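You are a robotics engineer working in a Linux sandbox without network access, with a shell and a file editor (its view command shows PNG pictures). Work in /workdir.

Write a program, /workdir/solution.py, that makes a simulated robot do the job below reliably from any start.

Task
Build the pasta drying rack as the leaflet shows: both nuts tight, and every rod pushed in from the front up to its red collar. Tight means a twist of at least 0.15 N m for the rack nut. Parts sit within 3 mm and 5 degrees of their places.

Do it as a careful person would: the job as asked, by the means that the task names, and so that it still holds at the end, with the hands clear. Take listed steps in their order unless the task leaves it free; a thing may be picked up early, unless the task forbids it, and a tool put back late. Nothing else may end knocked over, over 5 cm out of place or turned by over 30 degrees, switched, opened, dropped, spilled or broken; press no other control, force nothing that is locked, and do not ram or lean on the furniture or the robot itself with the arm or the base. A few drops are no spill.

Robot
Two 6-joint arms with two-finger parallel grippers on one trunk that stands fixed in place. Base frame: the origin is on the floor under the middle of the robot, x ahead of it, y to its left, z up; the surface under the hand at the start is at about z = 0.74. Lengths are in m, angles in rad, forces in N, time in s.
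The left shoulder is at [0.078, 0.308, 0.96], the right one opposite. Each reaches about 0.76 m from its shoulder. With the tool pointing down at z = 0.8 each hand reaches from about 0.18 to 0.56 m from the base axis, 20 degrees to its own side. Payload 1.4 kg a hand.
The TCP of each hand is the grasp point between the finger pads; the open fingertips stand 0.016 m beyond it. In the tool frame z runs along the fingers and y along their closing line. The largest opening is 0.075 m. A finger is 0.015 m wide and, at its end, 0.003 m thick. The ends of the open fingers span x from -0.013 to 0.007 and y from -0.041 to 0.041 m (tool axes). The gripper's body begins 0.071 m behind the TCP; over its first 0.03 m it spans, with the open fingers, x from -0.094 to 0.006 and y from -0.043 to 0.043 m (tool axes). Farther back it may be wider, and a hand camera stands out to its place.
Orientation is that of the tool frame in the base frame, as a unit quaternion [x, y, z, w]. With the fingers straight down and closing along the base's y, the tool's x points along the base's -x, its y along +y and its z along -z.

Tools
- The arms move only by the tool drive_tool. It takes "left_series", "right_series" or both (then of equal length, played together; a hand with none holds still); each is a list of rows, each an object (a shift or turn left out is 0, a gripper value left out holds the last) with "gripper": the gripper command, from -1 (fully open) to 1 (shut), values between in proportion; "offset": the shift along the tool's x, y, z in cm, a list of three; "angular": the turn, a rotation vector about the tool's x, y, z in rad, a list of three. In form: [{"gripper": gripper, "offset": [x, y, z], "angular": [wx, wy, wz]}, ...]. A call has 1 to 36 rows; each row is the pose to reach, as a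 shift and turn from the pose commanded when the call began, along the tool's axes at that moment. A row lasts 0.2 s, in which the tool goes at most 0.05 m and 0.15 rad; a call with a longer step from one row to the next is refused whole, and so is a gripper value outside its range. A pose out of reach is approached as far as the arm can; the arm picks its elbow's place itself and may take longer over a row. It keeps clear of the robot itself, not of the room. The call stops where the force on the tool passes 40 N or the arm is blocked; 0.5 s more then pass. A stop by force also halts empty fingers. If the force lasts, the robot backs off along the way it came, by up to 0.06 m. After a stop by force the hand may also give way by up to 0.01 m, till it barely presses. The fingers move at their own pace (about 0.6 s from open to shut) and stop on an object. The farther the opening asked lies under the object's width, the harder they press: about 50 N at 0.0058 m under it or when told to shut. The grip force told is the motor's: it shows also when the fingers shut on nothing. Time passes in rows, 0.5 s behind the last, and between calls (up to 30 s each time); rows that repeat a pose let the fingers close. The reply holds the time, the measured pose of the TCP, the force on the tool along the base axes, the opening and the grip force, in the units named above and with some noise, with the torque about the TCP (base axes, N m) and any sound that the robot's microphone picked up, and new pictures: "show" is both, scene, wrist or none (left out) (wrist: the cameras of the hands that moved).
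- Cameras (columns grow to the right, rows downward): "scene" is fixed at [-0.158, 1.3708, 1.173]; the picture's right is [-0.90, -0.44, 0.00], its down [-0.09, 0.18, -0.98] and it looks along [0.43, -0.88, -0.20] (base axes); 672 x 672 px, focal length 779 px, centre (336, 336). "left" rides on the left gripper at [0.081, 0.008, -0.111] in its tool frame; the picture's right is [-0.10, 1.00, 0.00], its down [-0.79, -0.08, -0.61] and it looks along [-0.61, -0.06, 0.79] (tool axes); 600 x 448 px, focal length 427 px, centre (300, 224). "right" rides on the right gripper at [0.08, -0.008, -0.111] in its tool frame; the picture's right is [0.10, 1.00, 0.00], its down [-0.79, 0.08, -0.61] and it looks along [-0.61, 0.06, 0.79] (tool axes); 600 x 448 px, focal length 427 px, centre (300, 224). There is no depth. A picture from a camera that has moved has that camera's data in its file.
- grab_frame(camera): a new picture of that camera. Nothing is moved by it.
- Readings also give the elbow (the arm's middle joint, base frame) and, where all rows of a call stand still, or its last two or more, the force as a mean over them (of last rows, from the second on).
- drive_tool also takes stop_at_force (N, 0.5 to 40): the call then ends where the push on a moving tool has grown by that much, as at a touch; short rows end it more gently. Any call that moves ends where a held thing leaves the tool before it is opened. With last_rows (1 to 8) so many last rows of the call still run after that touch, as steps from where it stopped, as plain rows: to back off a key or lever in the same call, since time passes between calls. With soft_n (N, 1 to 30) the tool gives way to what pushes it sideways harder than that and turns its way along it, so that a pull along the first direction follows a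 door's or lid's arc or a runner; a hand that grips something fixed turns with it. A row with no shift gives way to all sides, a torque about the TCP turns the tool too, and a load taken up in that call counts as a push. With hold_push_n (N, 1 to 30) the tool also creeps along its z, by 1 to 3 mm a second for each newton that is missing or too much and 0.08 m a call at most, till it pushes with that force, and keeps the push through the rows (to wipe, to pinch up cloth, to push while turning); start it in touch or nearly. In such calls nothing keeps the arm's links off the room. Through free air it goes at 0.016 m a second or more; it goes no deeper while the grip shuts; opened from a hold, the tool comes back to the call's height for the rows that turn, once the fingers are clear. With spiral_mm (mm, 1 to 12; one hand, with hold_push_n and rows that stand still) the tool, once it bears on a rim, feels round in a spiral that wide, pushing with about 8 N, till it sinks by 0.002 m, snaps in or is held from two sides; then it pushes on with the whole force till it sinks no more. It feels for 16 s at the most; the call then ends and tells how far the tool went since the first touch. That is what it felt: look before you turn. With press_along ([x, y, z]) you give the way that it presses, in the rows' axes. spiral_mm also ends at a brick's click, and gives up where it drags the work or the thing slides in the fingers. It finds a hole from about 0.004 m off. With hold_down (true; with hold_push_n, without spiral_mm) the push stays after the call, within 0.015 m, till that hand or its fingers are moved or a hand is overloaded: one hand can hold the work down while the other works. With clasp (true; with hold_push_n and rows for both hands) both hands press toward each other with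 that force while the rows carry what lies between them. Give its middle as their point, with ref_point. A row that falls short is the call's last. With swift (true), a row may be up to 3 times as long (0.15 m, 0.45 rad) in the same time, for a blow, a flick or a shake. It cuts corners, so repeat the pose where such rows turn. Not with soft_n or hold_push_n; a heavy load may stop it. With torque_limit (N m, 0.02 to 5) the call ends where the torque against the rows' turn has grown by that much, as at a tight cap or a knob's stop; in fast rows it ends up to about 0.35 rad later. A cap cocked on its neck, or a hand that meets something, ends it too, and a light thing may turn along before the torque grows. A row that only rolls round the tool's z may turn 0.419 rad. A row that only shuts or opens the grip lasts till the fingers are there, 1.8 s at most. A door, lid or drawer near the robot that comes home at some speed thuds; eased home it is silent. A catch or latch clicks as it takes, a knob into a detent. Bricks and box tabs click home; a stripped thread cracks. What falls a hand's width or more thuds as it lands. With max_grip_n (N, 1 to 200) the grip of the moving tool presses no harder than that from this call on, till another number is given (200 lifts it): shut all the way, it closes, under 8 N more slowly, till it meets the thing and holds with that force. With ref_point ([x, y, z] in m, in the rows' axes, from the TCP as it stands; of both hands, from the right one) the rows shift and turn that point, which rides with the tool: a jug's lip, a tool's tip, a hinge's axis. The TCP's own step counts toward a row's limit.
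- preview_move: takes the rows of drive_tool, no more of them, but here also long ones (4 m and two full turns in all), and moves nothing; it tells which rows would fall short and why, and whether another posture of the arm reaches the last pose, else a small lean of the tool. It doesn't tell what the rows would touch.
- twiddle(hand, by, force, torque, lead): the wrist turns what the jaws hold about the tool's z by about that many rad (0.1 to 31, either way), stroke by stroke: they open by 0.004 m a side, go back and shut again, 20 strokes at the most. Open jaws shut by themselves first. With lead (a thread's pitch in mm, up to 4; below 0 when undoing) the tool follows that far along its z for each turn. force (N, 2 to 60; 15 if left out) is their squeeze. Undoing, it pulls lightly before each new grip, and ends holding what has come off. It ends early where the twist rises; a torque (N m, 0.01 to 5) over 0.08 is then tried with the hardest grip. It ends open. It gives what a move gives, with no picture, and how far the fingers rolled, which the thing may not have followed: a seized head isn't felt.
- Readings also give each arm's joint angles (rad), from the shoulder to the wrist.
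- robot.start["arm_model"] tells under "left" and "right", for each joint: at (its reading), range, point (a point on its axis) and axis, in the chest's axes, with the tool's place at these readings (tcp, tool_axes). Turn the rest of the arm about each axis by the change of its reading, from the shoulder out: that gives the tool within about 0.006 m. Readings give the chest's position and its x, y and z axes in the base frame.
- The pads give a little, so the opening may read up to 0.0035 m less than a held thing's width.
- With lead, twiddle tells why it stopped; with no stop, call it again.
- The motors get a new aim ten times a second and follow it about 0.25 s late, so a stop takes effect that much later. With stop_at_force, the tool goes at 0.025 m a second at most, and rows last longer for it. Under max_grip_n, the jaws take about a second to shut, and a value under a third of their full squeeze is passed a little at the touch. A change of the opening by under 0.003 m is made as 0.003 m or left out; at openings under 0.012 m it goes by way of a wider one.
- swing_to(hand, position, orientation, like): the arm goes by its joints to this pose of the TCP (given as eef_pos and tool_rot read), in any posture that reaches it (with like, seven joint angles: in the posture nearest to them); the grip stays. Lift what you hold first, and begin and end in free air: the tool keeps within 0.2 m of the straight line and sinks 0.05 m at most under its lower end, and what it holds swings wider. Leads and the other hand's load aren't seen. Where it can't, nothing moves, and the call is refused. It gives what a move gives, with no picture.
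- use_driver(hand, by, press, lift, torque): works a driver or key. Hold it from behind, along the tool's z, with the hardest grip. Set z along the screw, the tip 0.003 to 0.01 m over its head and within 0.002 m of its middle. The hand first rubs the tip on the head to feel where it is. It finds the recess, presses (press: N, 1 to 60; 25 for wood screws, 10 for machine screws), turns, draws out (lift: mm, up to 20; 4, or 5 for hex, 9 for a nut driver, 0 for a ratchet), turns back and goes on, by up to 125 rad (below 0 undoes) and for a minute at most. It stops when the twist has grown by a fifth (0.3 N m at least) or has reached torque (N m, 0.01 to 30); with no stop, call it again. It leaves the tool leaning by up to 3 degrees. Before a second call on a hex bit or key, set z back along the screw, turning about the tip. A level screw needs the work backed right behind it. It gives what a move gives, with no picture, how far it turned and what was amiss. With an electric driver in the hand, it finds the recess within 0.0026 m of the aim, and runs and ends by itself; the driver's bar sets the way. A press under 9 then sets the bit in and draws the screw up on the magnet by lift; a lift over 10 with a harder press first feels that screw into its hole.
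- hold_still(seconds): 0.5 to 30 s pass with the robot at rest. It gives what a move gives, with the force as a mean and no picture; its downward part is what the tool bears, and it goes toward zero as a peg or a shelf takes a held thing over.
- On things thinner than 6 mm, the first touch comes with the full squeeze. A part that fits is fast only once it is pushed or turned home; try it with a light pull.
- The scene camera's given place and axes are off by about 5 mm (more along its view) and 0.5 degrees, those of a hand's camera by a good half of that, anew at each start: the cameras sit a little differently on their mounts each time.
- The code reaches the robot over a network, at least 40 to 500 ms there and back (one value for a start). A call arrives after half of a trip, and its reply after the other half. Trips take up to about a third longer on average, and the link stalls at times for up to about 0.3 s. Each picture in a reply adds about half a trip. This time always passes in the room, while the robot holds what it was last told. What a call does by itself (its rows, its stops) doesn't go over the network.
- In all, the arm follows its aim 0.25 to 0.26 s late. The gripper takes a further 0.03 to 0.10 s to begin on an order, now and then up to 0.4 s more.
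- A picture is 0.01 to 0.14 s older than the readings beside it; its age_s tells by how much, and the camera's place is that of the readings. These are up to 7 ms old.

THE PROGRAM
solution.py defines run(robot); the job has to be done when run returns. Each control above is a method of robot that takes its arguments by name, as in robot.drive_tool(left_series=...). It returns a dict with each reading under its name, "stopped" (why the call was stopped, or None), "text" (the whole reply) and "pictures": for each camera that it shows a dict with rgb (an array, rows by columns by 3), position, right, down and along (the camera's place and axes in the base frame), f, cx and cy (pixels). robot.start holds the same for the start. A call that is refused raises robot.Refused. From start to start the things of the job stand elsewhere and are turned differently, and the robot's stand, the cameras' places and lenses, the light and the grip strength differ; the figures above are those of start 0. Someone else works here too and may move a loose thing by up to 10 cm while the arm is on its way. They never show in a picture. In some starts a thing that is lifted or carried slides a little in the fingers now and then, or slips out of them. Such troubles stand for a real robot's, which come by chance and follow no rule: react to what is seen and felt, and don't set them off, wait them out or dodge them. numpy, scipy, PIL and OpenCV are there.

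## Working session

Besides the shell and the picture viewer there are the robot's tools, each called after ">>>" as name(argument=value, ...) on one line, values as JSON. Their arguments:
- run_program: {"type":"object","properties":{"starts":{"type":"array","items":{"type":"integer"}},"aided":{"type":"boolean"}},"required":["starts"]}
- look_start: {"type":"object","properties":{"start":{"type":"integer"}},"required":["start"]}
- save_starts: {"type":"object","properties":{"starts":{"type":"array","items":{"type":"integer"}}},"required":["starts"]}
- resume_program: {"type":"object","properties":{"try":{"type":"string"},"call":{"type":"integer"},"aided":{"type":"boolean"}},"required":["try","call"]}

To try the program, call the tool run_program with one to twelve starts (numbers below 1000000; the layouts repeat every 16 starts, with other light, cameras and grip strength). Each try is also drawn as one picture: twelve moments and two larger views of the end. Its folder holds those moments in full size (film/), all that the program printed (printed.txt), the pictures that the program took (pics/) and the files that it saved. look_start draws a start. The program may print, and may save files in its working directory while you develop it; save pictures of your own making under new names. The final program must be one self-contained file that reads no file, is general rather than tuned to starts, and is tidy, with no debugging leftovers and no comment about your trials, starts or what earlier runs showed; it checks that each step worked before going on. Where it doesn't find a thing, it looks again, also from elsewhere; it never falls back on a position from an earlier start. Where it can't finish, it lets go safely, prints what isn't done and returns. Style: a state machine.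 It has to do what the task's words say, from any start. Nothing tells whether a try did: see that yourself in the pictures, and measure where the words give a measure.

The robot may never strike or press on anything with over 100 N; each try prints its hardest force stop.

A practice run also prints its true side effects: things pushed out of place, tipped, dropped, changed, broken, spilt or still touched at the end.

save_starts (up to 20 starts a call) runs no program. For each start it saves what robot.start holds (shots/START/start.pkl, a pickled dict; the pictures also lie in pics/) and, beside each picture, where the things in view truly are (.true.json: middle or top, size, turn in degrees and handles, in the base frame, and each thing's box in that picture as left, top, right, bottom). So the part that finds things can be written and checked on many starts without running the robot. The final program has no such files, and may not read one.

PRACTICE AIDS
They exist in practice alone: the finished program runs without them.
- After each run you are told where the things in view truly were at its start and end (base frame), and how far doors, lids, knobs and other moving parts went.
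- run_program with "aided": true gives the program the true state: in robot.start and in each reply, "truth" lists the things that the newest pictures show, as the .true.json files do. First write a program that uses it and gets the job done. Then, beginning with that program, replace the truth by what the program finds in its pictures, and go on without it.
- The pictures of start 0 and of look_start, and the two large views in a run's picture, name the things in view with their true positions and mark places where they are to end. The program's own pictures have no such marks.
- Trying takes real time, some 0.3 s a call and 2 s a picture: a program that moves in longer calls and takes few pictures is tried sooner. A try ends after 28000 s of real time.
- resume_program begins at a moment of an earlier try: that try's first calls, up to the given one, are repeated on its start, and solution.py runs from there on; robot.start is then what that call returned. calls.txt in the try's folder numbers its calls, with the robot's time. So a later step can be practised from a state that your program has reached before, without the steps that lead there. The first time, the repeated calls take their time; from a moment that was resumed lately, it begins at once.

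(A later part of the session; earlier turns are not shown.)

```bash
cd /workdir; cat src/10_base* src/30_arm*
```

```text
"""Builds the pasta drying rack: two posts, the beam, two nuts, nine rods.

The arms' readings are off by degrees, so the program keeps one Kalman filter over the errors of the
arms and cameras and the poses of all parts. Every picture updates it by fitting the parts' outlines.
Motions are planned in the filter's frame, in which the table top is level. A state machine (class
Job) takes the leaflet's steps in order and checks each one before it goes on.
"""
import contextlib
import itertools
from collections import namedtuple

import cv2
import numpy as np
from scipy.spatial import ConvexHull
from scipy.spatial.transform import Rotation

SIDES = ("left", "right")
EX, EY, EZ = np.eye(3)
DEG = np.pi / 180

# Sizes of the parts (m).
TABLE = 0.74
BASE_SIZE = np.array([0.43, 0.11, 0.028])
BEAM_SIZE = np.array([0.41, 0.03, 0.024])
REST_SIZE = np.array([0.26, 0.056, 0.026])
HALF_SPAN, SOCKET = 0.186, 0.0193
POST_SIDE, POST_LENGTH = 0.026, 0.19
TENON_SIDE, TENON_LENGTH = 0.0185, 0.018
STUD_RADIUS, STUD_LENGTH = 0.003, 0.036
STUD_FREE = STUD_LENGTH - BEAM_SIZE[2]
NUT_RADIUS, NUT_HEIGHT, THREAD, PITCH = 0.0137, 0.02, 0.0062, 0.001
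ROD_RADIUS, ROD_HALF, ROD_LEVEL = 0.005, 0.12, TABLE + 0.019
COLLAR_RADIUS, COLLAR_BACK, COLLAR_FRONT = 0.008, -0.021, -0.015
ROD_STROKE = ROD_HALF + BEAM_SIZE[1] / 2
HOLES = 0.038 * np.arange(-4, 5)
HOLE_WIDTH, BORE_WIDTH, CHAMFER = 0.0106, 0.007, 0.0018
MAX_OPENING = 0.075
MASS = {"post": 0.1, "beam": 0.18, "nut": 0.01, "rod": 0.015}


class Setback(Exception):
    """A step did not work."""


# ---------------------------------------------------------------- geometry

def turn(vector):
    return cv2.Rodrigues(np.array(vector, float).reshape(3, 1))[0]


def rotvec(matrix):
    return Rotation.from_matrix(matrix).as_rotvec()


def pose(position=(0, 0, 0), rotation=None):
    result = np.eye(4)
    result[:3, 3] = position
    if rotation is not None:
        result[:3, :3] = rotation
    return result


def nudge(six):
    return pose(six[:3], turn(six[3:]))


def inverse(frame):
    return pose(-frame[:3, :3].T @ frame[:3, 3], frame[:3, :3].T)


def apply(frame, points):
    return np.asarray(points) @ frame[:3, :3].T + frame[:3, 3]


def shifted(frame, shift):
    return pose(frame[:3, 3] + shift, frame[:3, :3])


def turned(frame, vector, pivot):
    rotation = turn(vector)
    return pose(pivot - rotation @ pivot, rotation) @ frame


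def difference(goal, frame):
    """Shift and rotation vector, in world axes, that take frame to goal."""
    return np.r_[goal[:3, 3] - frame[:3, 3], rotvec(goal[:3, :3] @ frame[:3, :3].T)]


def cross(a, b):
    a, b = np.asarray(a), np.asarray(b)
    return a[..., [1, 2, 0]] * b[..., [2, 0, 1]] - a[..., [2, 0, 1]] * b[..., [1, 2, 0]]


def adjoint(frame):
    """Maps a small motion in the frame's own axes to a twist about the world's origin."""
    result = np.zeros((6, 6))
    result[:3, :3] = result[3:, 3:] = frame[:3, :3]
    result[:3, 3:] = cross(frame[:3, 3], frame[:3, :3].T).T
    return result


def norm(vector):
    return float(np.linalg.norm(vector))


def unit(vector):
    return np.asarray(vector) / (np.linalg.norm(vector, axis=-1, keepdims=True) + 1e-12)


def heading(vector):
    return float(np.arctan2(vector[1], vector[0]))


def wrap(angle, period=2 * np.pi):
    return (angle + period / 2) % period - period / 2


def cheapest(options):
    """The option whose first entry, its cost, is least; None if there is none."""
    return min(options, key=lambda option: option[0], default=None)


def ranked(options):
    return sorted(options, key=lambda option: option[0])


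def ramp(value, zero, one):
    return np.clip((value - zero) / (one - zero), 0, 1)


def flat(x, y, z, yaw):
    return pose((x, y, z), turn(yaw * EZ))


def hand_axes(yaw, pitch, roll=0.0):
    """Fingers down and closing along y, then leant forward by pitch and swung round by yaw."""
    return turn(yaw * EZ) @ turn(-pitch * EY) @ np.diag([-1.0, 1, -1]) @ turn(roll * EZ)


def corners(low, high):
    return np.array(list(itertools.product(*zip(low, high))), float)


def prism(start, end, radius):
    axis = unit(np.subtract(end, start))
    side = unit(cross(axis, np.eye(3)[np.argmin(np.abs(axis))]))
    angles = np.arange(8)[:, None] * np.pi / 4
    ring = radius * (np.cos(angles) * side + np.sin(angles) * cross(axis, side))
    return np.vstack([ring + start, ring + end])


# ---------------------------------------------------------------- arms

class Hull:
    def __init__(self, points):
        hull = ConvexHull(points)
        self.points = np.array(points, float)[hull.vertices]
        self.planes = np.unique(hull.equations.round(5), axis=0)
        self.centre = self.points.mean(0)
        pairs = {tuple(sorted(pair)) for face in hull.simplices for pair in itertools.combinations(face, 2)}
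        skin = np.vstack([np.linspace(points[a], points[b], int(norm(points[a] - points[b]) / 0.025) + 2)
                          for a, b in pairs])
        self.skin = skin[np.unique((skin / 0.02).round(), axis=0, return_index=True)[1]]
        self.radius = np.linalg.norm(self.points - self.centre, axis=1).max()

    def distance(self, points):
        near = points[((points - self.centre) ** 2).sum(1) < (self.radius + 0.04) ** 2]
        return (near @ self.planes[:, :3].T + self.planes[:, 3]).max(1).min() if len(near) else 0.04


def finger_hulls(sign):
    def section(z, front, thick):
        return corners((front, 0, z), (0.007, sign * thick, z))
    return [Hull(np.vstack([section(0.016, -0.013, 0.003), section(-0.012, -0.03, 0.009)])),
            Hull(np.vstack([section(-0.012, -0.03, 0.009), section(-0.055, -0.094, 0.027)])),
            Hull(corners((-0.094, -sign * 0.045, -0.072), (0.007, sign * 0.026, -0.058)))]


class Arm:
    """Kinematics, error model and motion of one arm.

    The errors are: shift (3) and tilt (2) of the mount, joint offsets (6), sag of joints 2 to 5 (4),
    play of joint 1 (1), slop that changes as the joints move (6), and the camera's seat (6)."""
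    ERROR_MEAN = np.r_[0.005, 0, 0, 0, -0.018, np.zeros(6), 0.0006, 0.0006, 0.006, 0.01, 0.0025, np.zeros(12)]
    ERROR_SPREAD = np.r_[0.01, 0.005, 0.005, 0.008, 0.012, 0.015, 0.02, 0.02, 0.04, 0.04, 0.03,
                         0.0004, 0.0004, 0.002, 0.004, 0.0007,
                         0.001, 0.0008, 0.0008, 0.0015, 0.0015, 0.0015, 0.002, 0.002, 0.004, [0.005] * 3]
    SLOP = slice(16, 22)
    FRICTION = np.array([0.005, 0.009, 0.009, 0.007, 0.0055, 0.0065])
    BACKLASH = np.array([0, 0.006, 0, 0.002, 0.0013, 0])
    STIFFNESS = np.array([80, 80, 80, 10, 10, 10])
    LEAST_ELBOW = 0.54
    FINGERS = {sign: finger_hulls(sign) for sign in (-1, 1)}

    def __init__(self, robot, side, errors):
        self.robot, self.side, self.errors, self.partner = robot, side, errors, None
        self.sign = 1 if side == "left" else -1
        start = robot.start
        model = start["arm_model"][side]
        chest = pose(start["chest position"], np.array(start["chest axes"]).T)
        self.live = [i for i, axis in enumerate(model["axis"]) if any(axis)]
        self.rest, self.limits = np.array(model["at"])[self.live], np.array(model["range"])[self.live]
        self.limits[2, 0] = self.LEAST_ELBOW
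        self.points = apply(chest, model["point"])[self.live]
        self.axes = unit(np.array(model["axis"])[self.live] @ chest[:3, :3].T)
        self.tool_rest = chest @ pose(model["tcp"], Rotation.from_matrix(np.array(model["tool_axes"]).T).as_matrix())
        self.seat = inverse(self.tool_rest) @ camera_pose(start["pictures"][side])
        self.wrist = self.points[4] + self.axes[4] * ((self.points[5] - self.points[4]) @ self.axes[4])
        point, out = self.points, unit(self.points[4] - self.tool_rest[:3, 3]) @ self.axes[4]
        forearm = point[3] - point[2]
        outward = cross(self.axes[2], unit(forearm))
        knuckle = point[2] + 0.06 * forearm + 0.058 * outward * np.sign(outward @ (point[2] - point[1]))
        self.link_hulls = [(1, Hull(prism(point[1] - 0.03 * unit(point[2] - point[1]), point[2], 0.044))),
                           (2, Hull(np.vstack([prism(knuckle, point[3], 0.037), prism(point[2], knuckle, 0.042)]))),
                           (3, Hull(prism(point[3], point[4], 0.04))),
                           (3, Hull(prism(point[4], point[4] + 0.055 * np.sign(out) * self.axes[4], 0.036)))]
        self.hand_hulls = [Hull(corners((-0.094, -0.045, -0.101), (0.007, 0.045, -0.071))),
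                           Hull(prism((-0.044, 0, -0.1), (-0.044, 0, -0.205), 0.036))]
        self.camera_hull = Hull(np.vstack([apply(self.seat, corners((-0.016, -0.016, -0.03), (0.016, 0.016, 0))),
                                           prism((-0.02, 0, -0.115), (-0.02, 0, -0.13), 0.008)]))
        self.joints = self.command = self.rest.copy()
        self.play, self.load, self.travel = 0.0, 0.0, np.zeros(6)
        self.grip = self.retreat = None
        self.read(start)

    def chain(self, joints):
        """Motions of the links from the rest posture, with the joints' points and axes."""
        links, frame = np.empty((6, 4, 4)), np.eye(4)
        for i in range(6):
            frame = links[i] = frame @ turned(np.eye(4), self.axes[i] * (joints[i] - self.rest[i]), self.points[i])
        rotations = links[:, :3, :3]
        return (links, np.einsum("nij,nj->ni", rotations, self.points) + links[:, :3, 3],
                np.einsum("nij,nj->ni", rotations, self.axes))

    def nominal(self, joints):
        links, points, axes = self.chain(joints)
        return links[5] @ self.tool_rest, points, axes

    def weight_torques(self, joints):
        tool, points, axes = self.nominal(joints)
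        places = np.array([points[1], (points[1] + points[2]) / 2, (points[2] + points[3]) / 2, points[4], points[5],
                           apply(tool, (-0.04, 0, -0.085)), tool[:3, 3]])
        weights = 9.81 * np.array([0, 1.3, 1.0, 0.45, 0.4, 0.7, self.load])
        beyond = np.cumsum(weights[::-1])[::-1][:6, None]
        moments = np.cumsum((places * weights[:, None])[::-1], 0)[::-1][:6] - beyond * points
        return (cross(moments, -EZ) * axes).sum(1)

    def true_chain(self, joints, play=None):
        errors = self.errors
        torques = self.weight_torques(joints)
        angles = joints + errors[5:11] + errors[self.SLOP] + self.BACKLASH * np.tanh(torques / 0.03)
        angles[1:5] += errors[11:15] * torques[1:5]
        angles[0] -= errors[15] * (self.play if play is None else play)
        mount = shifted(turned(np.eye(4), np.r_[errors[3:5], 0], self.points[0]), errors[:3])
        links, points, axes = self.chain(angles)
        return mount @ links, apply(mount, points), axes @ mount[:3, :3].T

    def true(self, joints, play=None):
        links, points, axes = self.true_chain(joints, play)
        return links[5] @ self.tool_rest, points, axes

    def tool(self):
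        return self.true(self.joints)[0]

    def camera_seat(self):
        return self.seat @ nudge(self.errors[22:])

    def sensitivity(self, joints, play):
        """The tool's twist for a change in each error."""
        _, points, axes = self.true(joints, play)
        screws = np.hstack([cross(points, axes), axes]).T
        return np.hstack([adjoint(pose(self.points[0]))[:, :5], screws,
                          (screws * self.weight_torques(joints))[:, 1:5], -play * screws[:, :1], screws,
                          np.zeros((6, 6))])

    def jacobian(self, joints, point=None):
        tool, points, axes = self.true(joints)
        return np.hstack([cross(axes, (tool[:3, 3] if point is None else point) - points), axes]).T

    def give(self, joints, force, point=None, twist=0.0):
        """How far the commands have to lead the joints for the tool to exert a force, and a twist about the vertical."""
        return self.jacobian(joints, point).T @ np.r_[force, twist * EZ] / self.STIFFNESS

    def guess(self, goal):
        """The posture of the faultless arm for a tool pose, in closed form; None if it is far out of reach."""
        def angle(axis, old, new):
            return np.arctan2(axis @ cross(old, new), old @ new - (axis @ old) * (axis @ new))

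        points, axes, normal = self.points, self.axes, self.axes[1]
        motion = goal @ inverse(self.tool_rest)
        swing = angle(axes[0], self.wrist - points[0], apply(motion, self.wrist) - points[0])
        motion = turned(motion, -swing * axes[0], points[0])
        roller = motion[:3, :3] @ axes[5]
        pitch = angle(normal, cross(normal, axes[5]), cross(normal, roller))
        pitched = turn(pitch * normal)
        span = apply(motion, self.wrist) - pitched @ (self.wrist - points[3]) - points[1]
        upper, lower, span = (way - normal * (way @ normal) for way in (points[2] - points[1], points[3] - points[2], span))
        cosine = (span @ span - upper @ upper - lower @ lower) / (2 * norm(upper) * norm(lower))
        if abs(cosine) > 1.03:
            return None
        bent = angle(normal, upper, lower)
        elbow = np.sign(bent) * np.arccos(np.clip(cosine, -0.99, 0.99)) - bent
        shoulder = angle(normal, upper + turn(elbow * normal) @ lower, span)
        yaw = angle(axes[4], axes[5], pitched.T @ roller)
        roll = angle(axes[5], axes[4], (pitched @ turn(yaw * axes[4])).T @ motion[:3, :3] @ axes[4])
        changes = np.array([swing, shoulder, elbow, pitch - shoulder - elbow, yaw, roll])
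        changes[1:4] *= np.sign(axes[1:4] @ normal)
        middle = self.limits.mean(1)
        joints = middle + wrap(self.rest + changes - middle)
        return joints if (np.abs(joints - middle) < self.limits[:, 1] - middle + 0.08).all() else None

    def solve(self, goal, seed=None, model=None, margin=0.04):
        """Joint readings at which the tool is at goal, or None."""
        model = model or (lambda joints: self.true(joints, 0))
        seed = self.guess(goal) if seed is None else seed
        if seed is None:
            return None
        joints, scale = np.array(seed, float), np.array([1, 1, 1, 0.25, 0.25, 0.25])
        last = np.inf
        for count in range(30):
            tool, points, axes = model(joints)
            miss = difference(goal, tool) * scale
            if norm(miss) < 3e-5:
                return joints
            if count > 7 and norm(miss) > 0.9 * last:
                break
            last = norm(miss)
            slopes = np.hstack([cross(axes, tool[:3, 3] - points), axes]) * scale
            step = np.linalg.solve(slopes @ slopes.T + (1e-6 + 0.02 * last ** 2) * np.eye(6), slopes @ miss)
            joints = np.clip(joints + step / max(1, np.abs(step).max() / 0.5),
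                             self.limits[:, 0] + margin, self.limits[:, 1] - margin)
        return None

    def line(self, goals, seed=None, step=0.02):
        """Joints along straight pieces through the goals, from seed on; None if one is out of reach."""
        path = [self.joints if seed is None else seed]
        frame = self.true(path[0], 0)[0]
        for goal in goals:
            change = difference(goal, frame)
            count = max(1, int(np.ceil(max(norm(change[:3]) / step, norm(change[3:]) / (5 * step)))))
            for share in np.arange(1, count + 1) / count:
                joints = self.solve(pose(frame[:3, 3] + share * change[:3], turn(share * change[3:]) @ frame[:3, :3]),
                                    path[-1], margin=0.015)
                if joints is None or np.abs(joints - path[-1]).max() > 0.5:
                    return None
                path.append(joints)
            frame = goal
        return path[1:]

    def hand(self, tool, opening):
        """(frame, hull) of the fingers and the hand."""
        return ([(tool @ pose(sign * opening / 2 * EY), hull) for sign in (-1, 1) for hull in self.FINGERS[sign]]
                + [(tool, hull) for hull in self.hand_hulls])

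    def hulls(self, joints=None, opening=None):
        """(frame, hull) of the fingers, the hand, the links and, last, the camera."""
        links = self.true_chain(self.joints if joints is None else joints)[0]
        tool = links[5] @ self.tool_rest
        return (self.hand(tool, self.opening if opening is None else opening)
                + [(links[i], hull) for i, hull in self.link_hulls] + [(tool, self.camera_hull)])

    def hand_gap(self, other_tool, opening):
        """The distance to the other hand at a pose in this tool's axes, with both open that far."""
        own, other = (arm.hand(tool, opening) + [(tool, arm.camera_hull)]
                      for arm, tool in ((self, np.eye(4)), (self.partner, other_tool)))
        cloud = np.vstack([apply(frame, hull.skin) for frame, hull in other])
        return min(hull.distance(apply(inverse(frame), cloud)) for frame, hull in own)

    def read(self, reply):
        joints = np.array(reply[self.side + "_joint angles"])[self.live]
        tool, points, axes = self.nominal(joints)
        joints += np.linalg.pinv(cross(axes, tool[:3, 3] - points).T) @ (reply[self.side + "_eef_pos"] - tool[:3, 3])
        self.note(joints)
        self.opening = reply[self.side + "_grip_width"]
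        self.force = np.array(reply[self.side + "_ft_force"])
        self.torque = np.array(reply[self.side + "_ft_torque"])

    def note(self, joints):
        self.play = float(np.clip(self.play + (joints[0] - self.joints[0]) / 0.003, -1, 1))
        self.travel += np.maximum(np.abs(joints - self.joints) - 0.0005, 0)
        self.joints = joints

    def drive(self, path, opening=None, pace=1.0, push=0.0, **options):
        """Follows a joint path at an eased pace, leading each joint by its friction and exerting a push."""
        path = np.vstack([self.joints, path])
        tools = [self.nominal(joints)[0] for joints in path]
        rows = [max(norm(change[:3]) / 0.03, norm(change[3:]) / 0.1, np.abs(b - a).max() / 0.11) + 1e-9
                for change, a, b in zip(map(difference, tools[1:], tools), path[1:], path)]
        marks = np.r_[0, np.cumsum(rows)] / pace
        count = int(np.ceil(marks[-1] + (1.2 if marks[-1] > 0.5 else 0)))
        speeds = np.minimum(1, np.minimum(np.arange(1, count + 1), np.arange(count, 0, -1)) * 0.45)
        times = np.cumsum(speeds) / speeds.sum() * marks[-1]
        aims = np.stack([np.interp(times, marks, column) for column in path.T], 1)
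        weight = 9.81 * self.load * EZ + push
        ahead, commands = np.clip(self.command - self.joints - self.give(self.joints, weight), -self.FRICTION, self.FRICTION), []
        for before, aim in zip(np.vstack([self.joints, aims]), aims):
            share = np.clip(np.abs(aim - before) / 0.002, 0, 1)
            ahead = (1 - share) * ahead + share * np.sign(aim - before) * self.FRICTION
            commands.append(aim + ahead + self.give(aim, weight))
        for aim in aims[:-1]:
            self.note(aim)
        return self.send(commands + commands[-1:], opening, **options)

    def send(self, commands, opening=None, **options):
        """Sends joint commands as rows of drive_tool."""
        steps = []
        for old, new in zip([self.command] + commands, commands):
            change = difference(self.nominal(new)[0], self.nominal(old)[0])
            steps += list(np.linspace(old, new, int(max(norm(change[:3]) / 0.045, norm(change[3:]) / 0.135)) + 2)[1:])
        for first in range(0, len(steps), 36):
            origin = inverse(self.nominal(self.command)[0])
            rows = []
            for joints in steps[first:first + 36]:
                step = origin @ self.nominal(joints)[0]
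                rows.append({"offset": (100 * step[:3, 3]).tolist(), "angular": rotvec(step[:3, :3]).tolist()})
                if opening is not None:
                    rows[-1]["gripper"] = float(np.clip(1 - 2 * opening / MAX_OPENING, -1, 1))
            reply = self.robot.drive_tool(**{self.side + "_series": rows}, **options)
            self.command = np.array(joints)
            self.read(reply)
            self.partner.read(reply)
            if reply["stopped"]:
                self.command = self.joints.copy()
                break
        return reply

    def lean(self, joints, force, point=None, rows=3, twist=0.0):
        """Aims at a posture while exerting a force at a point."""
        way = np.clip((joints - self.joints) / 0.004, -1, 1)
        command = (joints + 0.7 * way * self.FRICTION + self.give(joints, force, point, twist)
                   + self.give(joints, 9.81 * self.load * EZ))
        rows = max(rows, int(np.abs(command - self.command).max() / 0.06) + 1)
        return self.send(list(np.linspace(self.command, command, rows + 1)[1:]))

    def set_fingers(self, opening, force=200):
        self.send([self.command] * 3, opening, max_grip_n=force)
        return self.opening

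    def settle(self, goal, point=None, close=0.0008, square=0.012, tries=6):
        """Creeps up on a goal against the joints' friction; point is where the miss is measured."""
        point = goal[:3, 3] if point is None else point
        lever = apply(inverse(goal), point)
        sag = self.give(self.joints, 9.81 * self.load * EZ)
        for count in range(tries + 1):
            tool = self.tool()
            miss = np.r_[point - apply(tool, lever), difference(goal, tool)[3:]]
            if (norm(miss[:3]) < close and norm(miss[3:]) < square) or count == tries:
                return norm(miss[:3])
            step = np.linalg.lstsq(self.jacobian(self.joints, point), miss, rcond=0.01)[0]
            way, ahead = np.sign(step), self.command - self.joints - sag
            ahead = np.where(ahead * way > 0.5 * self.FRICTION, ahead, 0.6 * way * self.FRICTION)
            self.send([np.where(np.abs(step) > 0.0005, self.joints + step + ahead + sag, self.command)] * 2)
```

```bash
cd /workdir; cat src/20_vision* src/40_world*
```

```text
# ---------------------------------------------------------------- pictures and outlines

def likeness(colours, kind):
    """How well white-balanced colours fit a material, from 0 to 1."""
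    red, green, blue = (colours[..., i] + 3 for i in range(3))
    warm, yellow = np.log(red / green), np.log(green / blue)
    if kind == "wood":
        return ramp(yellow, 0.15, 0.3) * ramp(warm, 0.05, 0.12) * ramp(warm - yellow, 0.15, 0.0)
    if kind == "brown":
        return (ramp(warm, 0.05, 0.18) * ramp(warm - yellow, -0.12, 0.0) * ramp(red, 190, 150)
                * ramp(warm - yellow, 0.8, 0.6))
    if kind == "red":
        return ramp(warm, 0.5, 0.75) * ramp(warm - yellow, 0.35, 0.55)
    if kind == "green":
        return ramp(warm, -0.15, -0.35) * ramp(yellow, -0.05, 0.05)
    if kind == "greenish":
        return ramp(warm, 0.06, -0.15) * ramp(green, 150, 110)
    return ramp(np.abs(warm), 0.2, 0.1) * ramp(np.abs(yellow), 0.25, 0.15) * ramp(green, 115, 85)


def camera_pose(data):
    axes = Rotation.from_matrix(np.array([data["right"], data["down"], data["along"]]).T)
    return pose(data["position"], axes.as_matrix())


class Picture:
    def __init__(self, camera, data, cast=1.0):
        self.camera = camera
        self.focal = data["f"]
        self.centre = np.array([data["cx"], data["cy"]]) - 0.5
        self.told = self.frame = camera_pose(data)
        self.posture = None
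        self.image = (np.asarray(data["rgb"]) / cast).astype(np.float32)
        self.depth = np.zeros(self.image.shape[:2], np.float32)

    def colour_cast(self):
        """The tint of the white table top."""
        grid = np.mgrid[0.22:0.6:0.004, -0.5:0.5:0.004, TABLE:TABLE + 1].T[0]
        colours = self.sample(self.project(apply(inverse(self.frame), grid)), self.image).reshape(-1, 3)
        top = colours.max(1)
        grey = colours[(colours.min(1) > 0.75 * top) & (top > 90) & (top < 252)]
        if len(grey) < 100:
            return 1.0
        grey = grey[grey[:, 2] >= np.percentile(grey[:, 2], 60)]
        return np.median(grey / grey.mean(1, keepdims=True), 0)

    def project(self, points):
        """Pixels of points that are given in the camera's axes."""
        return self.centre + self.focal * points[..., :2] / np.maximum(points[..., 2:], 1e-3)

    def sample(self, pixels, layer):
        return cv2.remap(layer, pixels.astype(np.float32), None, cv2.INTER_LINEAR)

    def is_free(self, pixels, depths):
        """Whether what lies at these pixels and depths is in the picture and not behind the robot."""
        column, row = (np.clip(pixels[..., i].round().astype(int), 0, self.depth.shape[1 - i] - 1) for i in range(2))
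        return (self.depth[row, column] > depths) & (depths > 0.03)

    def mask_out(self, hulls):
        """Notes for each pixel how near the robot comes in it."""
        self.depth[:] = 0
        self.depth[2:-2, 2:-2] = 10
        for points in hulls:
            points = apply(inverse(self.frame), points)
            front, back = points[points[:, 2] > 0.02], points[points[:, 2] <= 0.02]
            if len(front):
                share = (front[:, None, 2:] - 0.02) / (front[:, None, 2:] - back[:, 2:])
                cut = (front[:, None] + share * (back - front[:, None])).reshape(-1, 3)
                outline = cv2.convexHull(self.project(np.vstack([front, cut])).round().astype(np.int32))
                covered = cv2.fillConvexPoly(np.zeros(self.depth.shape, np.uint8), outline, 1) > 0
                self.depth[covered] = np.minimum(self.depth[covered], points[:, 2].min())
        self.depth = cv2.erode(self.depth, np.ones((7, 7), np.uint8))

    def find_edges(self, pixels, depths, normals, shape, reaches):
        """Offsets and scores of the best edges of a material along each normal, within its reach."""
        reach = np.ceil(reaches.max())
        along = np.arange(-reach - 4, reach + 4.01, 0.5)
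        line = pixels[:, None] + along[:, None] * normals[:, None]
        tangents = normals[:, None, ::-1] * [1, -1]
        colours = sum(self.sample(line + k * tangents, self.image) for k in (-1.5, 0, 1.5)) / 3
        colours = cv2.GaussianBlur(colours, (5, 1), 1.0)
        slope = np.linalg.norm(colours[:, 9:-7] - colours[:, 7:-9], axis=2)
        alike = likeness(colours, shape.kind)
        score = ramp(slope / (colours[:, 8:-8].mean(2) + 20), 0.02, 0.2) ** 0.5
        score *= (alike[:, 1:-15] + alike[:, 3:-13]) / 2
        if shape.outer:
            score *= 1 - 0.45 * (alike[:, 15:-1] + alike[:, 13:-3])
        else:
            score *= colours[:, 4:-12].mean(2) > colours[:, 12:-4].mean(2)
        peak = np.zeros(slope.shape, bool)
        peak[:, 1:-1] = (slope[:, 1:-1] >= slope[:, :-2]) & (slope[:, 1:-1] > slope[:, 2:])
        peak &= slope >= 0.6 * cv2.dilate(slope, np.ones((1, 11), np.uint8))
        peak &= self.is_free(line[:, 8:-8], depths[:, None]) & (np.abs(along[8:-8]) <= reaches[:, None] + 1)
        fine = np.zeros_like(slope)
        bend = np.minimum(slope[:, :-2] - 2 * slope[:, 1:-1] + slope[:, 2:], -1e-6)
        fine[:, 1:-1] = 0.25 * (slope[:, :-2] - slope[:, 2:]) / bend
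        best = np.argsort(-score * peak, 1)[:, :4]
        return (np.take_along_axis(along[8:-8] + fine * peak, best, 1),
                np.take_along_axis(score * peak, best, 1))


class Shape:
    """A piece of a part. outline(eye) gives edge points, their directions and outward directions."""
    outer = True
    half = None

    def __init__(self, kind, frame):
        self.kind, self.frame = kind, frame

    def hides(self, eye, points):
        rays = points - eye + 1e-12
        near, far = (-self.half - eye) / rays, (self.half - eye) / rays
        enter, leave = np.minimum(near, far).max(1), np.maximum(near, far).min(1)
        return (enter < leave) & (leave > 0) & (enter < 1 - 0.002 / np.linalg.norm(rays, axis=1))

    def distance(self, points):
        excess = np.abs(points) - self.half
        return np.linalg.norm(np.maximum(excess, 0), axis=1) + np.minimum(excess.max(1), 0)

    def cloud(self):
        ticks = [np.linspace(-h, h, int(2 * h / 0.012) + 2) for h in self.half]
        points = np.array(list(itertools.product(*ticks)))
        return points[(np.abs(np.abs(points) - self.half) < 1e-9).sum(1) >= 2]


class Box(Shape):
    """The sides of a glossy box mirror the table, so only the edges of its top count."""

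    def __init__(self, kind, size, centre=(0, 0, 0), bevel=0.0015, spacing=0.007, glossy=False):
        super().__init__(kind, pose(centre))
        self.half, self.bevel, self.spacing, self.glossy = np.array(size) / 2, bevel, spacing, glossy

    def outline(self, eye):
        pieces = []
        for k, a, b in itertools.product(range(3), (-1, 1), (-1, 1)):
            i, j = (k + 1) % 3, (k + 2) % 3
            along, out = np.eye(3)[k], a * np.eye(3)[i] + b * np.eye(3)[j]
            middle = out * (self.half - self.bevel)
            facing = (out * eye - self.half)[[i, j]] / norm(eye - middle)
            if facing.min() > 0 or facing.max() < 0.12 or (self.glossy and out[2] <= 0):
                continue
            normal = unit(cross(along, middle - eye))
            normal *= np.sign(normal @ out)
            count = max(4, int(2 * self.half[k] / self.spacing))
            steps = np.linspace(-1, 1, count)[:, None] * (self.half[k] - 0.003)
            pieces.append((middle + self.bevel * normal + steps * along,
                           np.tile(along, (count, 1)), np.tile(normal, (count, 1))))
        return pieces


class Cylinder(Shape):
    def __init__(self, kind, radius, low, high, axes=None, bevel=0.0):
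        super().__init__(kind, pose(rotation=axes) @ pose((0, 0, (low + high) / 2)))
        self.radius, self.bevel = radius, bevel
        self.half = np.array([0.9 * radius, 0.9 * radius, (high - low) / 2])

    def outline(self, eye):
        toward, half = heading(eye), self.half[2]
        wide = np.arccos(min(1, self.radius / (np.hypot(*eye[:2]) + 1e-9)))
        count = max(3, int(half / 0.0035))
        heights = np.linspace(-1, 1, count)[:, None] * (half - min(0.003, half / 2))
        pieces = []
        for angle in (toward - wide, toward + wide):
            out = np.tile([np.cos(angle), np.sin(angle), 0], (count, 1))
            pieces.append((out * self.radius + heights * EZ, np.tile(EZ, (count, 1)), out))
        for end in (-1, 1):
            facing = end * eye[2] > half
            angles = toward + (np.linspace(wide + 0.4, 2 * np.pi - wide - 0.4, 9) if facing
                               else np.linspace(-wide, wide, 7) * 0.7)
            out = np.stack([np.cos(angles), np.sin(angles), 0 * angles], 1)
            pieces.append((out * (self.radius - self.bevel) + end * half * EZ, cross(EZ, out), out + end * EZ))
        return pieces


class Opening(Shape):
    """The rims of a row of holes, square or round, along x in a face whose normal is the frame's z."""
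    outer = False

    def __init__(self, kind, width, frame, places, square=False):
        super().__init__(kind, frame)
        angles = np.repeat(np.arange(4), 5) * np.pi / 2 if square else np.arange(8) * np.pi / 4
        self.out = np.stack([np.cos(angles), np.sin(angles), 0 * angles], 1)
        self.rim = self.out * width / 2
        if square:
            self.rim += np.tile(np.linspace(-0.32, 0.32, 5), 4)[:, None] * width * cross(EZ, self.out)
        self.middles, self.width = np.outer(places, EX), width
        self.steepest = 0.3 if square else 0.62

    def outline(self, eye):
        return [(middle + self.rim, cross(EZ, self.out), -self.out) for middle in self.middles
                if unit(eye - middle)[2] > self.steepest and norm(eye - middle) < 45 * self.width]


class Fingers(Shape):
    """The outline of the fully open fingers, in the tool's axes, as the hand's own camera sees it."""
    EDGES = np.array([((-0.0657, 0.0429, -0.035), (-0.0302, 0.0404, 0.003)),
                      ((0.0006, 0.0441, 0.0169), (0.0002, 0.0481, -0.0036)),
                      ((0.0002, 0.0481, -0.0036), (0.0011, 0.0608, -0.0364))])

    def outline(self, eye):
        return [(np.linspace(*edge * [1, sign, 1], 16)[2:-2], np.tile((edge[1] - edge[0]) * [1, sign, 1], (12, 1)),
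                 np.tile(out * sign * EY, (12, 1))) for sign in (-1, 1) for edge, out in zip(self.EDGES, (-1, 1, 1))]


def shapes_of(kind):
    """Base, beam, rest and rod have their origin in the middle and their length along x; a post has it
    at its shoulder and a nut at its foot, with z up."""
    lengthwise = turn(np.pi / 2 * EY)
    if kind == "base":
        return [Box("brown", BASE_SIZE, bevel=0.001, glossy=True),
                Opening("brown", SOCKET, pose(BASE_SIZE[2] / 2 * EZ), (-HALF_SPAN, HALF_SPAN), square=True)]
    if kind == "beam":
        shapes = [Box("wood", BEAM_SIZE)]
        for quarter in range(4):
            places, width, depth = (HOLES, HOLE_WIDTH, BEAM_SIZE[1]) if quarter % 2 else (
                (-HALF_SPAN, HALF_SPAN), BORE_WIDTH, BEAM_SIZE[2])
            face = pose(rotation=turn(quarter * np.pi / 2 * EX)) @ pose((depth / 2 - CHAMFER) * EZ)
            shapes.append(Opening("wood", width, face, places))
        return shapes
    if kind == "fingers":
        return [Fingers("dark", np.eye(4))]
    if kind == "rest":
        return [Box("dark", REST_SIZE)]
    if kind == "post":
        return [Box("wood", (POST_SIDE, POST_SIDE, POST_LENGTH), (0, 0, POST_LENGTH / 2), 0.002, 0.005),
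                Box("wood", (TENON_SIDE, TENON_SIDE, TENON_LENGTH), (0, 0, -TENON_LENGTH / 2), 0.0015, 0.003),
                Cylinder(None, STUD_RADIUS, POST_LENGTH, POST_LENGTH + STUD_LENGTH)]
    if kind == "nut":
        return [Cylinder("greenish", NUT_RADIUS, 0.0053, 0.017), Cylinder("greenish", 0.0097, 0, 0.004),
                Cylinder(None, 0.008, 0.017, NUT_HEIGHT)]
    return [Cylinder("wood", ROD_RADIUS, -ROD_HALF, ROD_HALF, lengthwise, 0.001),
            Cylinder("red", COLLAR_RADIUS, COLLAR_BACK, COLLAR_FRONT, lengthwise)]


ROBOT_STAND = [Box(None, (0.26, 0.9, 0.08), (0.035, 0, 0.82)), Box(None, (0.09, 0.09, 0.8), (-0.05, 0, 1.25))]
STAND_CLOUD = np.vstack([apply(solid.frame, solid.cloud()) for solid in ROBOT_STAND])
# ---------------------------------------------------------------- the filter

class Part:
    """frame is relative to parent: None (the world), an arm's tool or another part."""

    def __init__(self, kind, block):
        self.kind, self.block, self.shapes = kind, block, shapes_of(kind)
        self.solids = [shape for shape in self.shapes if shape.half is not None]
        self.cloud = np.vstack([np.zeros(3)] + [apply(shape.frame, shape.cloud()) for shape in self.solids])
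        self.parent = self.frame = self.last_place = None
        self.expected = self.matched = 0
        self.placed = False

    def share(self):
        """How much of the outline that the last picture should have shown was found."""
        return self.matched / (self.expected + 4)

    def is_amiss(self, least=0.3):
        return self.expected > 12 and self.share() < least

    def is_held(self):
        return isinstance(self.parent, Arm)


class World:
    """One Kalman filter over the errors of arms and cameras and the poses of the parts."""
    COUNTS = {"base": 1, "beam": 1, "rest": 1, "post": 2, "nut": 2, "rod": len(HOLES), "fingers": 1}

    def __init__(self, robot):
        self.robot = robot
        size = len(Arm.ERROR_MEAN)
        self.blocks = {"left": slice(0, size), "right": slice(size, 2 * size), "scene": slice(2 * size, 2 * size + 6)}
        kinds = [kind for kind, count in self.COUNTS.items() for _ in range(count)]
        self.parts = [Part(kind, slice(2 * size + 6 * i, 2 * size + 6 * i + 6)) for i, kind in enumerate(kinds, 1)]
        self.state = np.r_[Arm.ERROR_MEAN, Arm.ERROR_MEAN, np.zeros(6 + 6 * len(kinds))]
        self.cover = np.diag(np.r_[Arm.ERROR_SPREAD, Arm.ERROR_SPREAD, 0.006, 0.006, 0.012, [0.01] * 3,
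                                   np.full(6 * len(kinds), 0.01)] ** 2)
        self.arms = {side: Arm(robot, side, self.state[self.blocks[side]]) for side in SIDES}
        for side, other in (SIDES, SIDES[::-1]):
            self.arms[side].partner = self.arms[other]
        self.first_belief = self.state.copy(), self.cover.copy()
        self.casts = {camera: Picture(camera, data).colour_cast() for camera, data in robot.start["pictures"].items()}

    def all(self, kind):
        return [part for part in self.parts if part.kind == kind]

    def known(self):
        return [part for part in self.parts if part.frame is not None]

    def where(self, thing):
        if thing is None:
            return np.eye(4)
        if isinstance(thing, Arm):
            return thing.tool()
        return self.where(thing.parent) @ thing.frame @ nudge(self.state[thing.block])

    def sensitivity(self, thing):
        """The thing's twist for a change in each entry of the state."""
        if isinstance(thing, Part):
            result = self.sensitivity(thing.parent)
            result[:, thing.block] = adjoint(self.where(thing))
            return result
        result = np.zeros((6, len(self.state)))
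        if thing is not None:
            result[:, self.blocks[thing.side]] = thing.sensitivity(thing.joints, thing.play)
        return result

    def doubt(self, thing, other, point):
        """Standard deviations (world axes) of the place and turn of thing, at a point, against other."""
        slopes = adjoint(pose(-np.asarray(point))) @ (self.sensitivity(thing) - self.sensitivity(other))
        return np.sqrt(np.diag(slopes @ self.cover @ slopes.T))

    def put(self, part, frame, spread, parent=None):
        """Starts a part afresh at a world pose, with these standard deviations."""
        part.parent, part.frame = parent, inverse(self.where(parent)) @ frame
        self.cover[part.block] = self.cover[:, part.block] = 0
        self.loosen(part, np.maximum(spread, 2e-5))

    def loosen(self, part, spread, about=None):
        """Adds to a part's doubt, along and about the axes of a frame. Left out, these are the axes of
        the tool that holds the part, or else the world's."""
        frame = self.where(part)
        if about is None:
            about = part.parent.tool() if part.is_held() else pose(frame[:3, 3])
        axes = adjoint(inverse(frame) @ about) * spread
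        self.cover[part.block, part.block] += axes @ axes.T

    def relabel(self, part, symmetry):
        """Describes the part by another of its symmetric poses."""
        axes = np.kron(np.eye(2), symmetry[:3, :3].T)
        part.frame = part.frame @ symmetry
        self.cover[part.block] = axes @ self.cover[part.block]
        self.cover[:, part.block] = self.cover[:, part.block] @ axes.T

    def forget(self, part):
        for child in self.known():
            if child.parent is part:
                self.forget(child)
        part.last_place = self.where(part)[:3, 3]
        part.parent, part.frame, part.placed = None, None, False

    def age(self):
        """Slop is forgotten as the joints move."""
        for side, arm in self.arms.items():
            index = np.arange(len(self.state))[self.blocks[side]][Arm.SLOP]
            keep = np.exp(-arm.travel / 0.15)
            self.state[index] *= keep
            self.cover[index] *= keep[:, None]
            self.cover[:, index] *= keep
            self.cover[index, index] += (1 - keep ** 2) * Arm.ERROR_SPREAD[Arm.SLOP] ** 2
            arm.travel[:] = 0

    def locate(self, picture):
        """Sets the picture's camera pose from the state and returns its sensitivity."""
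        arm, block = self.arms.get(picture.camera), self.blocks[picture.camera]
        result = np.zeros((6, len(self.state)))
        if arm:
            picture.frame = arm.true(*picture.posture)[0] @ arm.camera_seat()
            result[:, block] = arm.sensitivity(*picture.posture)
        else:
            picture.frame = picture.told @ nudge(self.state[block])
        result[:, block.stop - 6:block.stop] = adjoint(picture.frame)
        return result

    def grab(self, camera):
        picture = Picture(camera, self.robot.grab_frame(camera=camera)["pictures"][camera], self.casts[camera])
        arm = self.arms.get(camera)
        if arm:
            joints = arm.solve(picture.told @ inverse(arm.seat), arm.joints, arm.nominal, margin=-0.1)
            arm.note(arm.joints if joints is None else joints)
            picture.posture = arm.joints, arm.play
        self.age()
        self.locate(picture)
        self.mask(picture)
        return picture

    def probe(self, camera, part, spread, about):
        """Where a new picture puts a part that may have given way for now. The filter stays as it is."""
        picture = self.grab(camera)
        state, cover, frames = self.state.copy(), self.cover.copy(), [other.frame for other in self.parts]
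        self.loosen(part, spread, about)
        self.update(picture)
        result = self.where(part)
        self.state[:], self.cover = state, cover
        for other, frame in zip(self.parts, frames):
            other.frame = frame
        return result

    def mask(self, picture):
        hulls = [apply(solid.frame, corners(-solid.half, solid.half)) for solid in ROBOT_STAND]
        for side, arm in self.arms.items():
            pieces = arm.hulls()
            hulls += [apply(frame, hull.points) for frame, hull in (pieces[:7] if side == picture.camera else pieces)]
        picture.mask_out(hulls)

    def look(self, camera):
        picture = self.grab(camera)
        self.update(picture)
        return picture

    def edge_points(self, picture, part, frames):
        """For each of the part's shapes: pixels, depths, normals and twist slopes of its visible outline."""
        eye, to_camera = picture.frame[:3, 3], inverse(picture.frame)
        for shape in part.shapes:
            frame = frames[part] @ shape.frame
            pieces = shape.outline(apply(inverse(frame), eye)) if shape.kind else []
            if not pieces:
                continue
            points, along, out = (np.vstack(column) for column in zip(*pieces))
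            points, along, out = apply(frame, points), along @ frame[:3, :3].T, out @ frame[:3, :3].T
            seen = apply(to_camera, points)
            keep = picture.is_free(picture.project(seen), seen[:, 2])
            for other, other_frame in frames.items():
                for solid in other.solids if keep.any() and self.may_hide(other_frame, other, eye, points) else ():
                    if solid is not shape and (shape.outer or other is not part):
                        local = inverse(other_frame @ solid.frame)
                        keep &= ~solid.hides(apply(local, eye), apply(local, points))
            if keep.any():
                points, seen = points[keep], seen[keep]
                plane = cross(points - eye, along[keep])
                plane *= np.sign((plane * out[keep]).sum(1))[:, None]
                size = np.linalg.norm((plane @ picture.frame[:3, :2]), axis=1, keepdims=True) + 1e-12
                slope = plane / size * picture.focal / seen[:, 2:]
                yield (picture.project(seen), seen[:, 2], plane @ picture.frame[:3, :2] / size, shape,
                       np.hstack([slope, cross(points, slope)]))

    @staticmethod
    def may_hide(frame, part, eye, points):
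        rays = unit(points - eye)
        way = frame[:3, 3] - eye
        return (way @ way - (rays @ way) ** 2).min() < (part.cloud ** 2).sum(1).max() * 1.1

    def fit(self, pictures, parts, cover, live, prior=None, widest=60, worth=1.0):
        """Moves the state so that the outlines fit the pictures, narrowing the search as it firms up.

        The cameras of live pictures move with the state. Returns the new covariance."""
        prior, weight = self.state.copy() if prior is None else prior, np.linalg.inv(cover)
        narrowing, system, finished = 1.0, weight, False
        while not finished:
            cameras = [self.locate(picture) if live else 0 for picture in pictures]
            frames = {part: self.where(part) for part in self.known()}
            found = []
            for part, (picture, camera) in itertools.product(parts, zip(pictures, cameras)):
                edges = list(self.edge_points(picture, part, frames))
                if not edges:
                    continue
                relative = self.sensitivity(part) - camera
                slopes = np.vstack([edge[4] for edge in edges])
                blur = np.sqrt(((slopes @ (relative @ cover @ relative.T)) * slopes).sum(1))
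                reach = np.maximum(3, narrowing * np.clip(3 * blur, 4, widest))
                pieces = np.split(reach, np.cumsum([len(edge[0]) for edge in edges])[:-1])
                offsets, scores = (np.vstack(column) for column in zip(*(
                    picture.find_edges(*edge[:4], piece) for edge, piece in zip(edges, pieces))))
                found.append((part, reach, relative, slopes, offsets, scores))
            finished = all(entry[1].max() <= 3 for entry in found)
            step = np.zeros(len(prior))
            for share in np.geomspace(0.6, 0.22, 5):
                system, pull = weight.copy(), weight @ (prior - self.state)
                for part in parts:
                    part.expected = part.matched = 0
                for part, reach, relative, slopes, offsets, scores in found:
                    width, rows = np.maximum(0.8, share * reach), np.arange(len(slopes))
                    misses = offsets - (slopes @ (relative @ step))[:, None]
                    trust = scores / (1 + (misses / width[:, None]) ** 2) ** 2
                    best = trust.argmax(1)
                    part.expected += len(rows)
                    part.matched += int(((scores > 0.2) & (np.abs(misses) < 1.5)).any(1).sum())
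                    weighted = slopes.T * trust[rows, best] / np.maximum(1, width) ** 2 / (1 + len(rows) / 60)
                    system += relative.T @ (weighted @ slopes) @ relative
                    pull += relative.T @ (weighted @ offsets[rows, best])
                step = np.linalg.solve(system, pull)
            self.state += step
            narrowing *= 0.6
        cover = np.linalg.inv(weight + worth * (system - weight))
        return (cover + cover.T) / 2

    def update(self, picture):
        """Takes in a new picture. If it fits badly, a much less certain arm is tried as well."""
        parts, prior, results = self.known(), self.state.copy(), []
        for slack in (0, 0.012):
            self.state[:], cover = prior, self.cover.copy()
            if picture.camera in self.arms:
                index = np.arange(len(prior))[self.blocks[picture.camera]][Arm.SLOP]
                cover[index, index] += slack ** 2
            cover = self.fit([picture], parts, cover, True)
            counts = np.array([(part.matched, part.expected) for part in parts]).reshape(-1, 2)
            results.append((counts[:, 0].sum() * (0.9 if slack else 1), self.state.copy(), cover, counts))
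            if counts[:, 0].sum() >= 0.75 * counts[:, 1].sum() or picture.camera not in self.arms:
                break
        _, self.state[:], self.cover, counts = max(results, key=lambda result: result[0])
        for part, count in zip(parts, counts):
            part.matched, part.expected = count
        self.absorb()
        self.locate(picture)

    def fit_seat(self, arm, pictures):
        """Corrects the seat of a hand's camera by where the open fingers show in its pictures."""
        fingers, picture = self.all("fingers")[0], self.grab(arm.side)
        picture.image = np.max([picture.image] + [other.image for other in pictures], 0)
        picture.mask_out([])
        self.put(fingers, arm.tool(), [0.0004] * 3 + [0.003] * 3, arm)
        self.cover = self.fit([picture], [fingers], self.cover, True, widest=25)
        dbg('seat', arm.side, mm(arm.errors[22:]), fingers.matched, fingers.expected)
        self.state[fingers.block] = 0
        self.forget(fingers)
        self.first_belief = self.state.copy(), self.cover.copy()

    def calibrate(self, pictures, widest):
        """Fits the arms, the cameras and the parts on the table to all pictures at once, from the first belief on."""
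        prior, self.cover = self.first_belief[0], self.first_belief[1].copy()
        for part in self.known():
            self.put(part, self.where(part), [0.03, 0.03, 0.0002, 0.001, 0.001, 0.1])
        self.cover = self.fit(pictures, self.known(), self.cover, True, prior, widest, 0.1)
        self.absorb()
        for picture in pictures:
            self.locate(picture)

    def recover(self, picture, part):
        """Seeks a part that fits badly farther off, and moves it there if it then fits well."""
        frame, cover, least = self.where(part), self.cover.copy(), max(0.5, part.share() + 0.2)
        best = 1.5 * part.matched - 0.5 * part.expected, part.frame, cover, part.matched, part.expected
        if part.is_held():
            tool, lengthwise = part.parent.tool(), frame[:3, 2 if part.kind in ("post", "nut") else 0]
            guesses = [turned(frame, angle * DEG * tool[:3, 1], tool[:3, 3]) for angle in (0, -14, 14, -28, 28, -45, 45)]
            guesses += [shifted(frame, shift * lengthwise) for shift in (-0.012, 0.012, -0.025, 0.025)]
            guesses = [(guess, np.array([0.004, 0.0005, 0.004, 0.01, 0.06, 0.01])) for guess in guesses]
        else:
            guesses = [(frame, size * np.array([1, 1, 0, 0, 0, 10])) for size in (0.003, 0.008)]
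        for guess, spread in guesses:
            self.cover = cover.copy()
            self.put(part, guess, spread, part.parent)
            self.cover = self.fit([picture], [part], self.cover, False)
            self.absorb()
            score = 1.5 * part.matched - 0.5 * part.expected
            if part.share() > least and score > best[0] + 2:
                dbg('recovered', part.kind, mm(difference(self.where(part), frame)[:3]), dg(difference(self.where(part), frame)[3:]), part.matched, part.expected)
                self.loosen(part, spread / 4)
                best = score, part.frame, self.cover, part.matched, part.expected
        _, part.frame, self.cover, part.matched, part.expected = best

    def absorb(self):
        for part in self.known():
            part.frame = part.frame @ nudge(self.state[part.block])
            self.state[part.block] = 0

    def trial(self, part, frame, spread, pictures):
        """Puts a part at a guessed pose and fits it alone. Returns the share of its outline that is found."""
        self.put(part, frame, spread)
        self.fit(pictures, [part], self.cover, False)
        self.absorb()
        return part.share()
```

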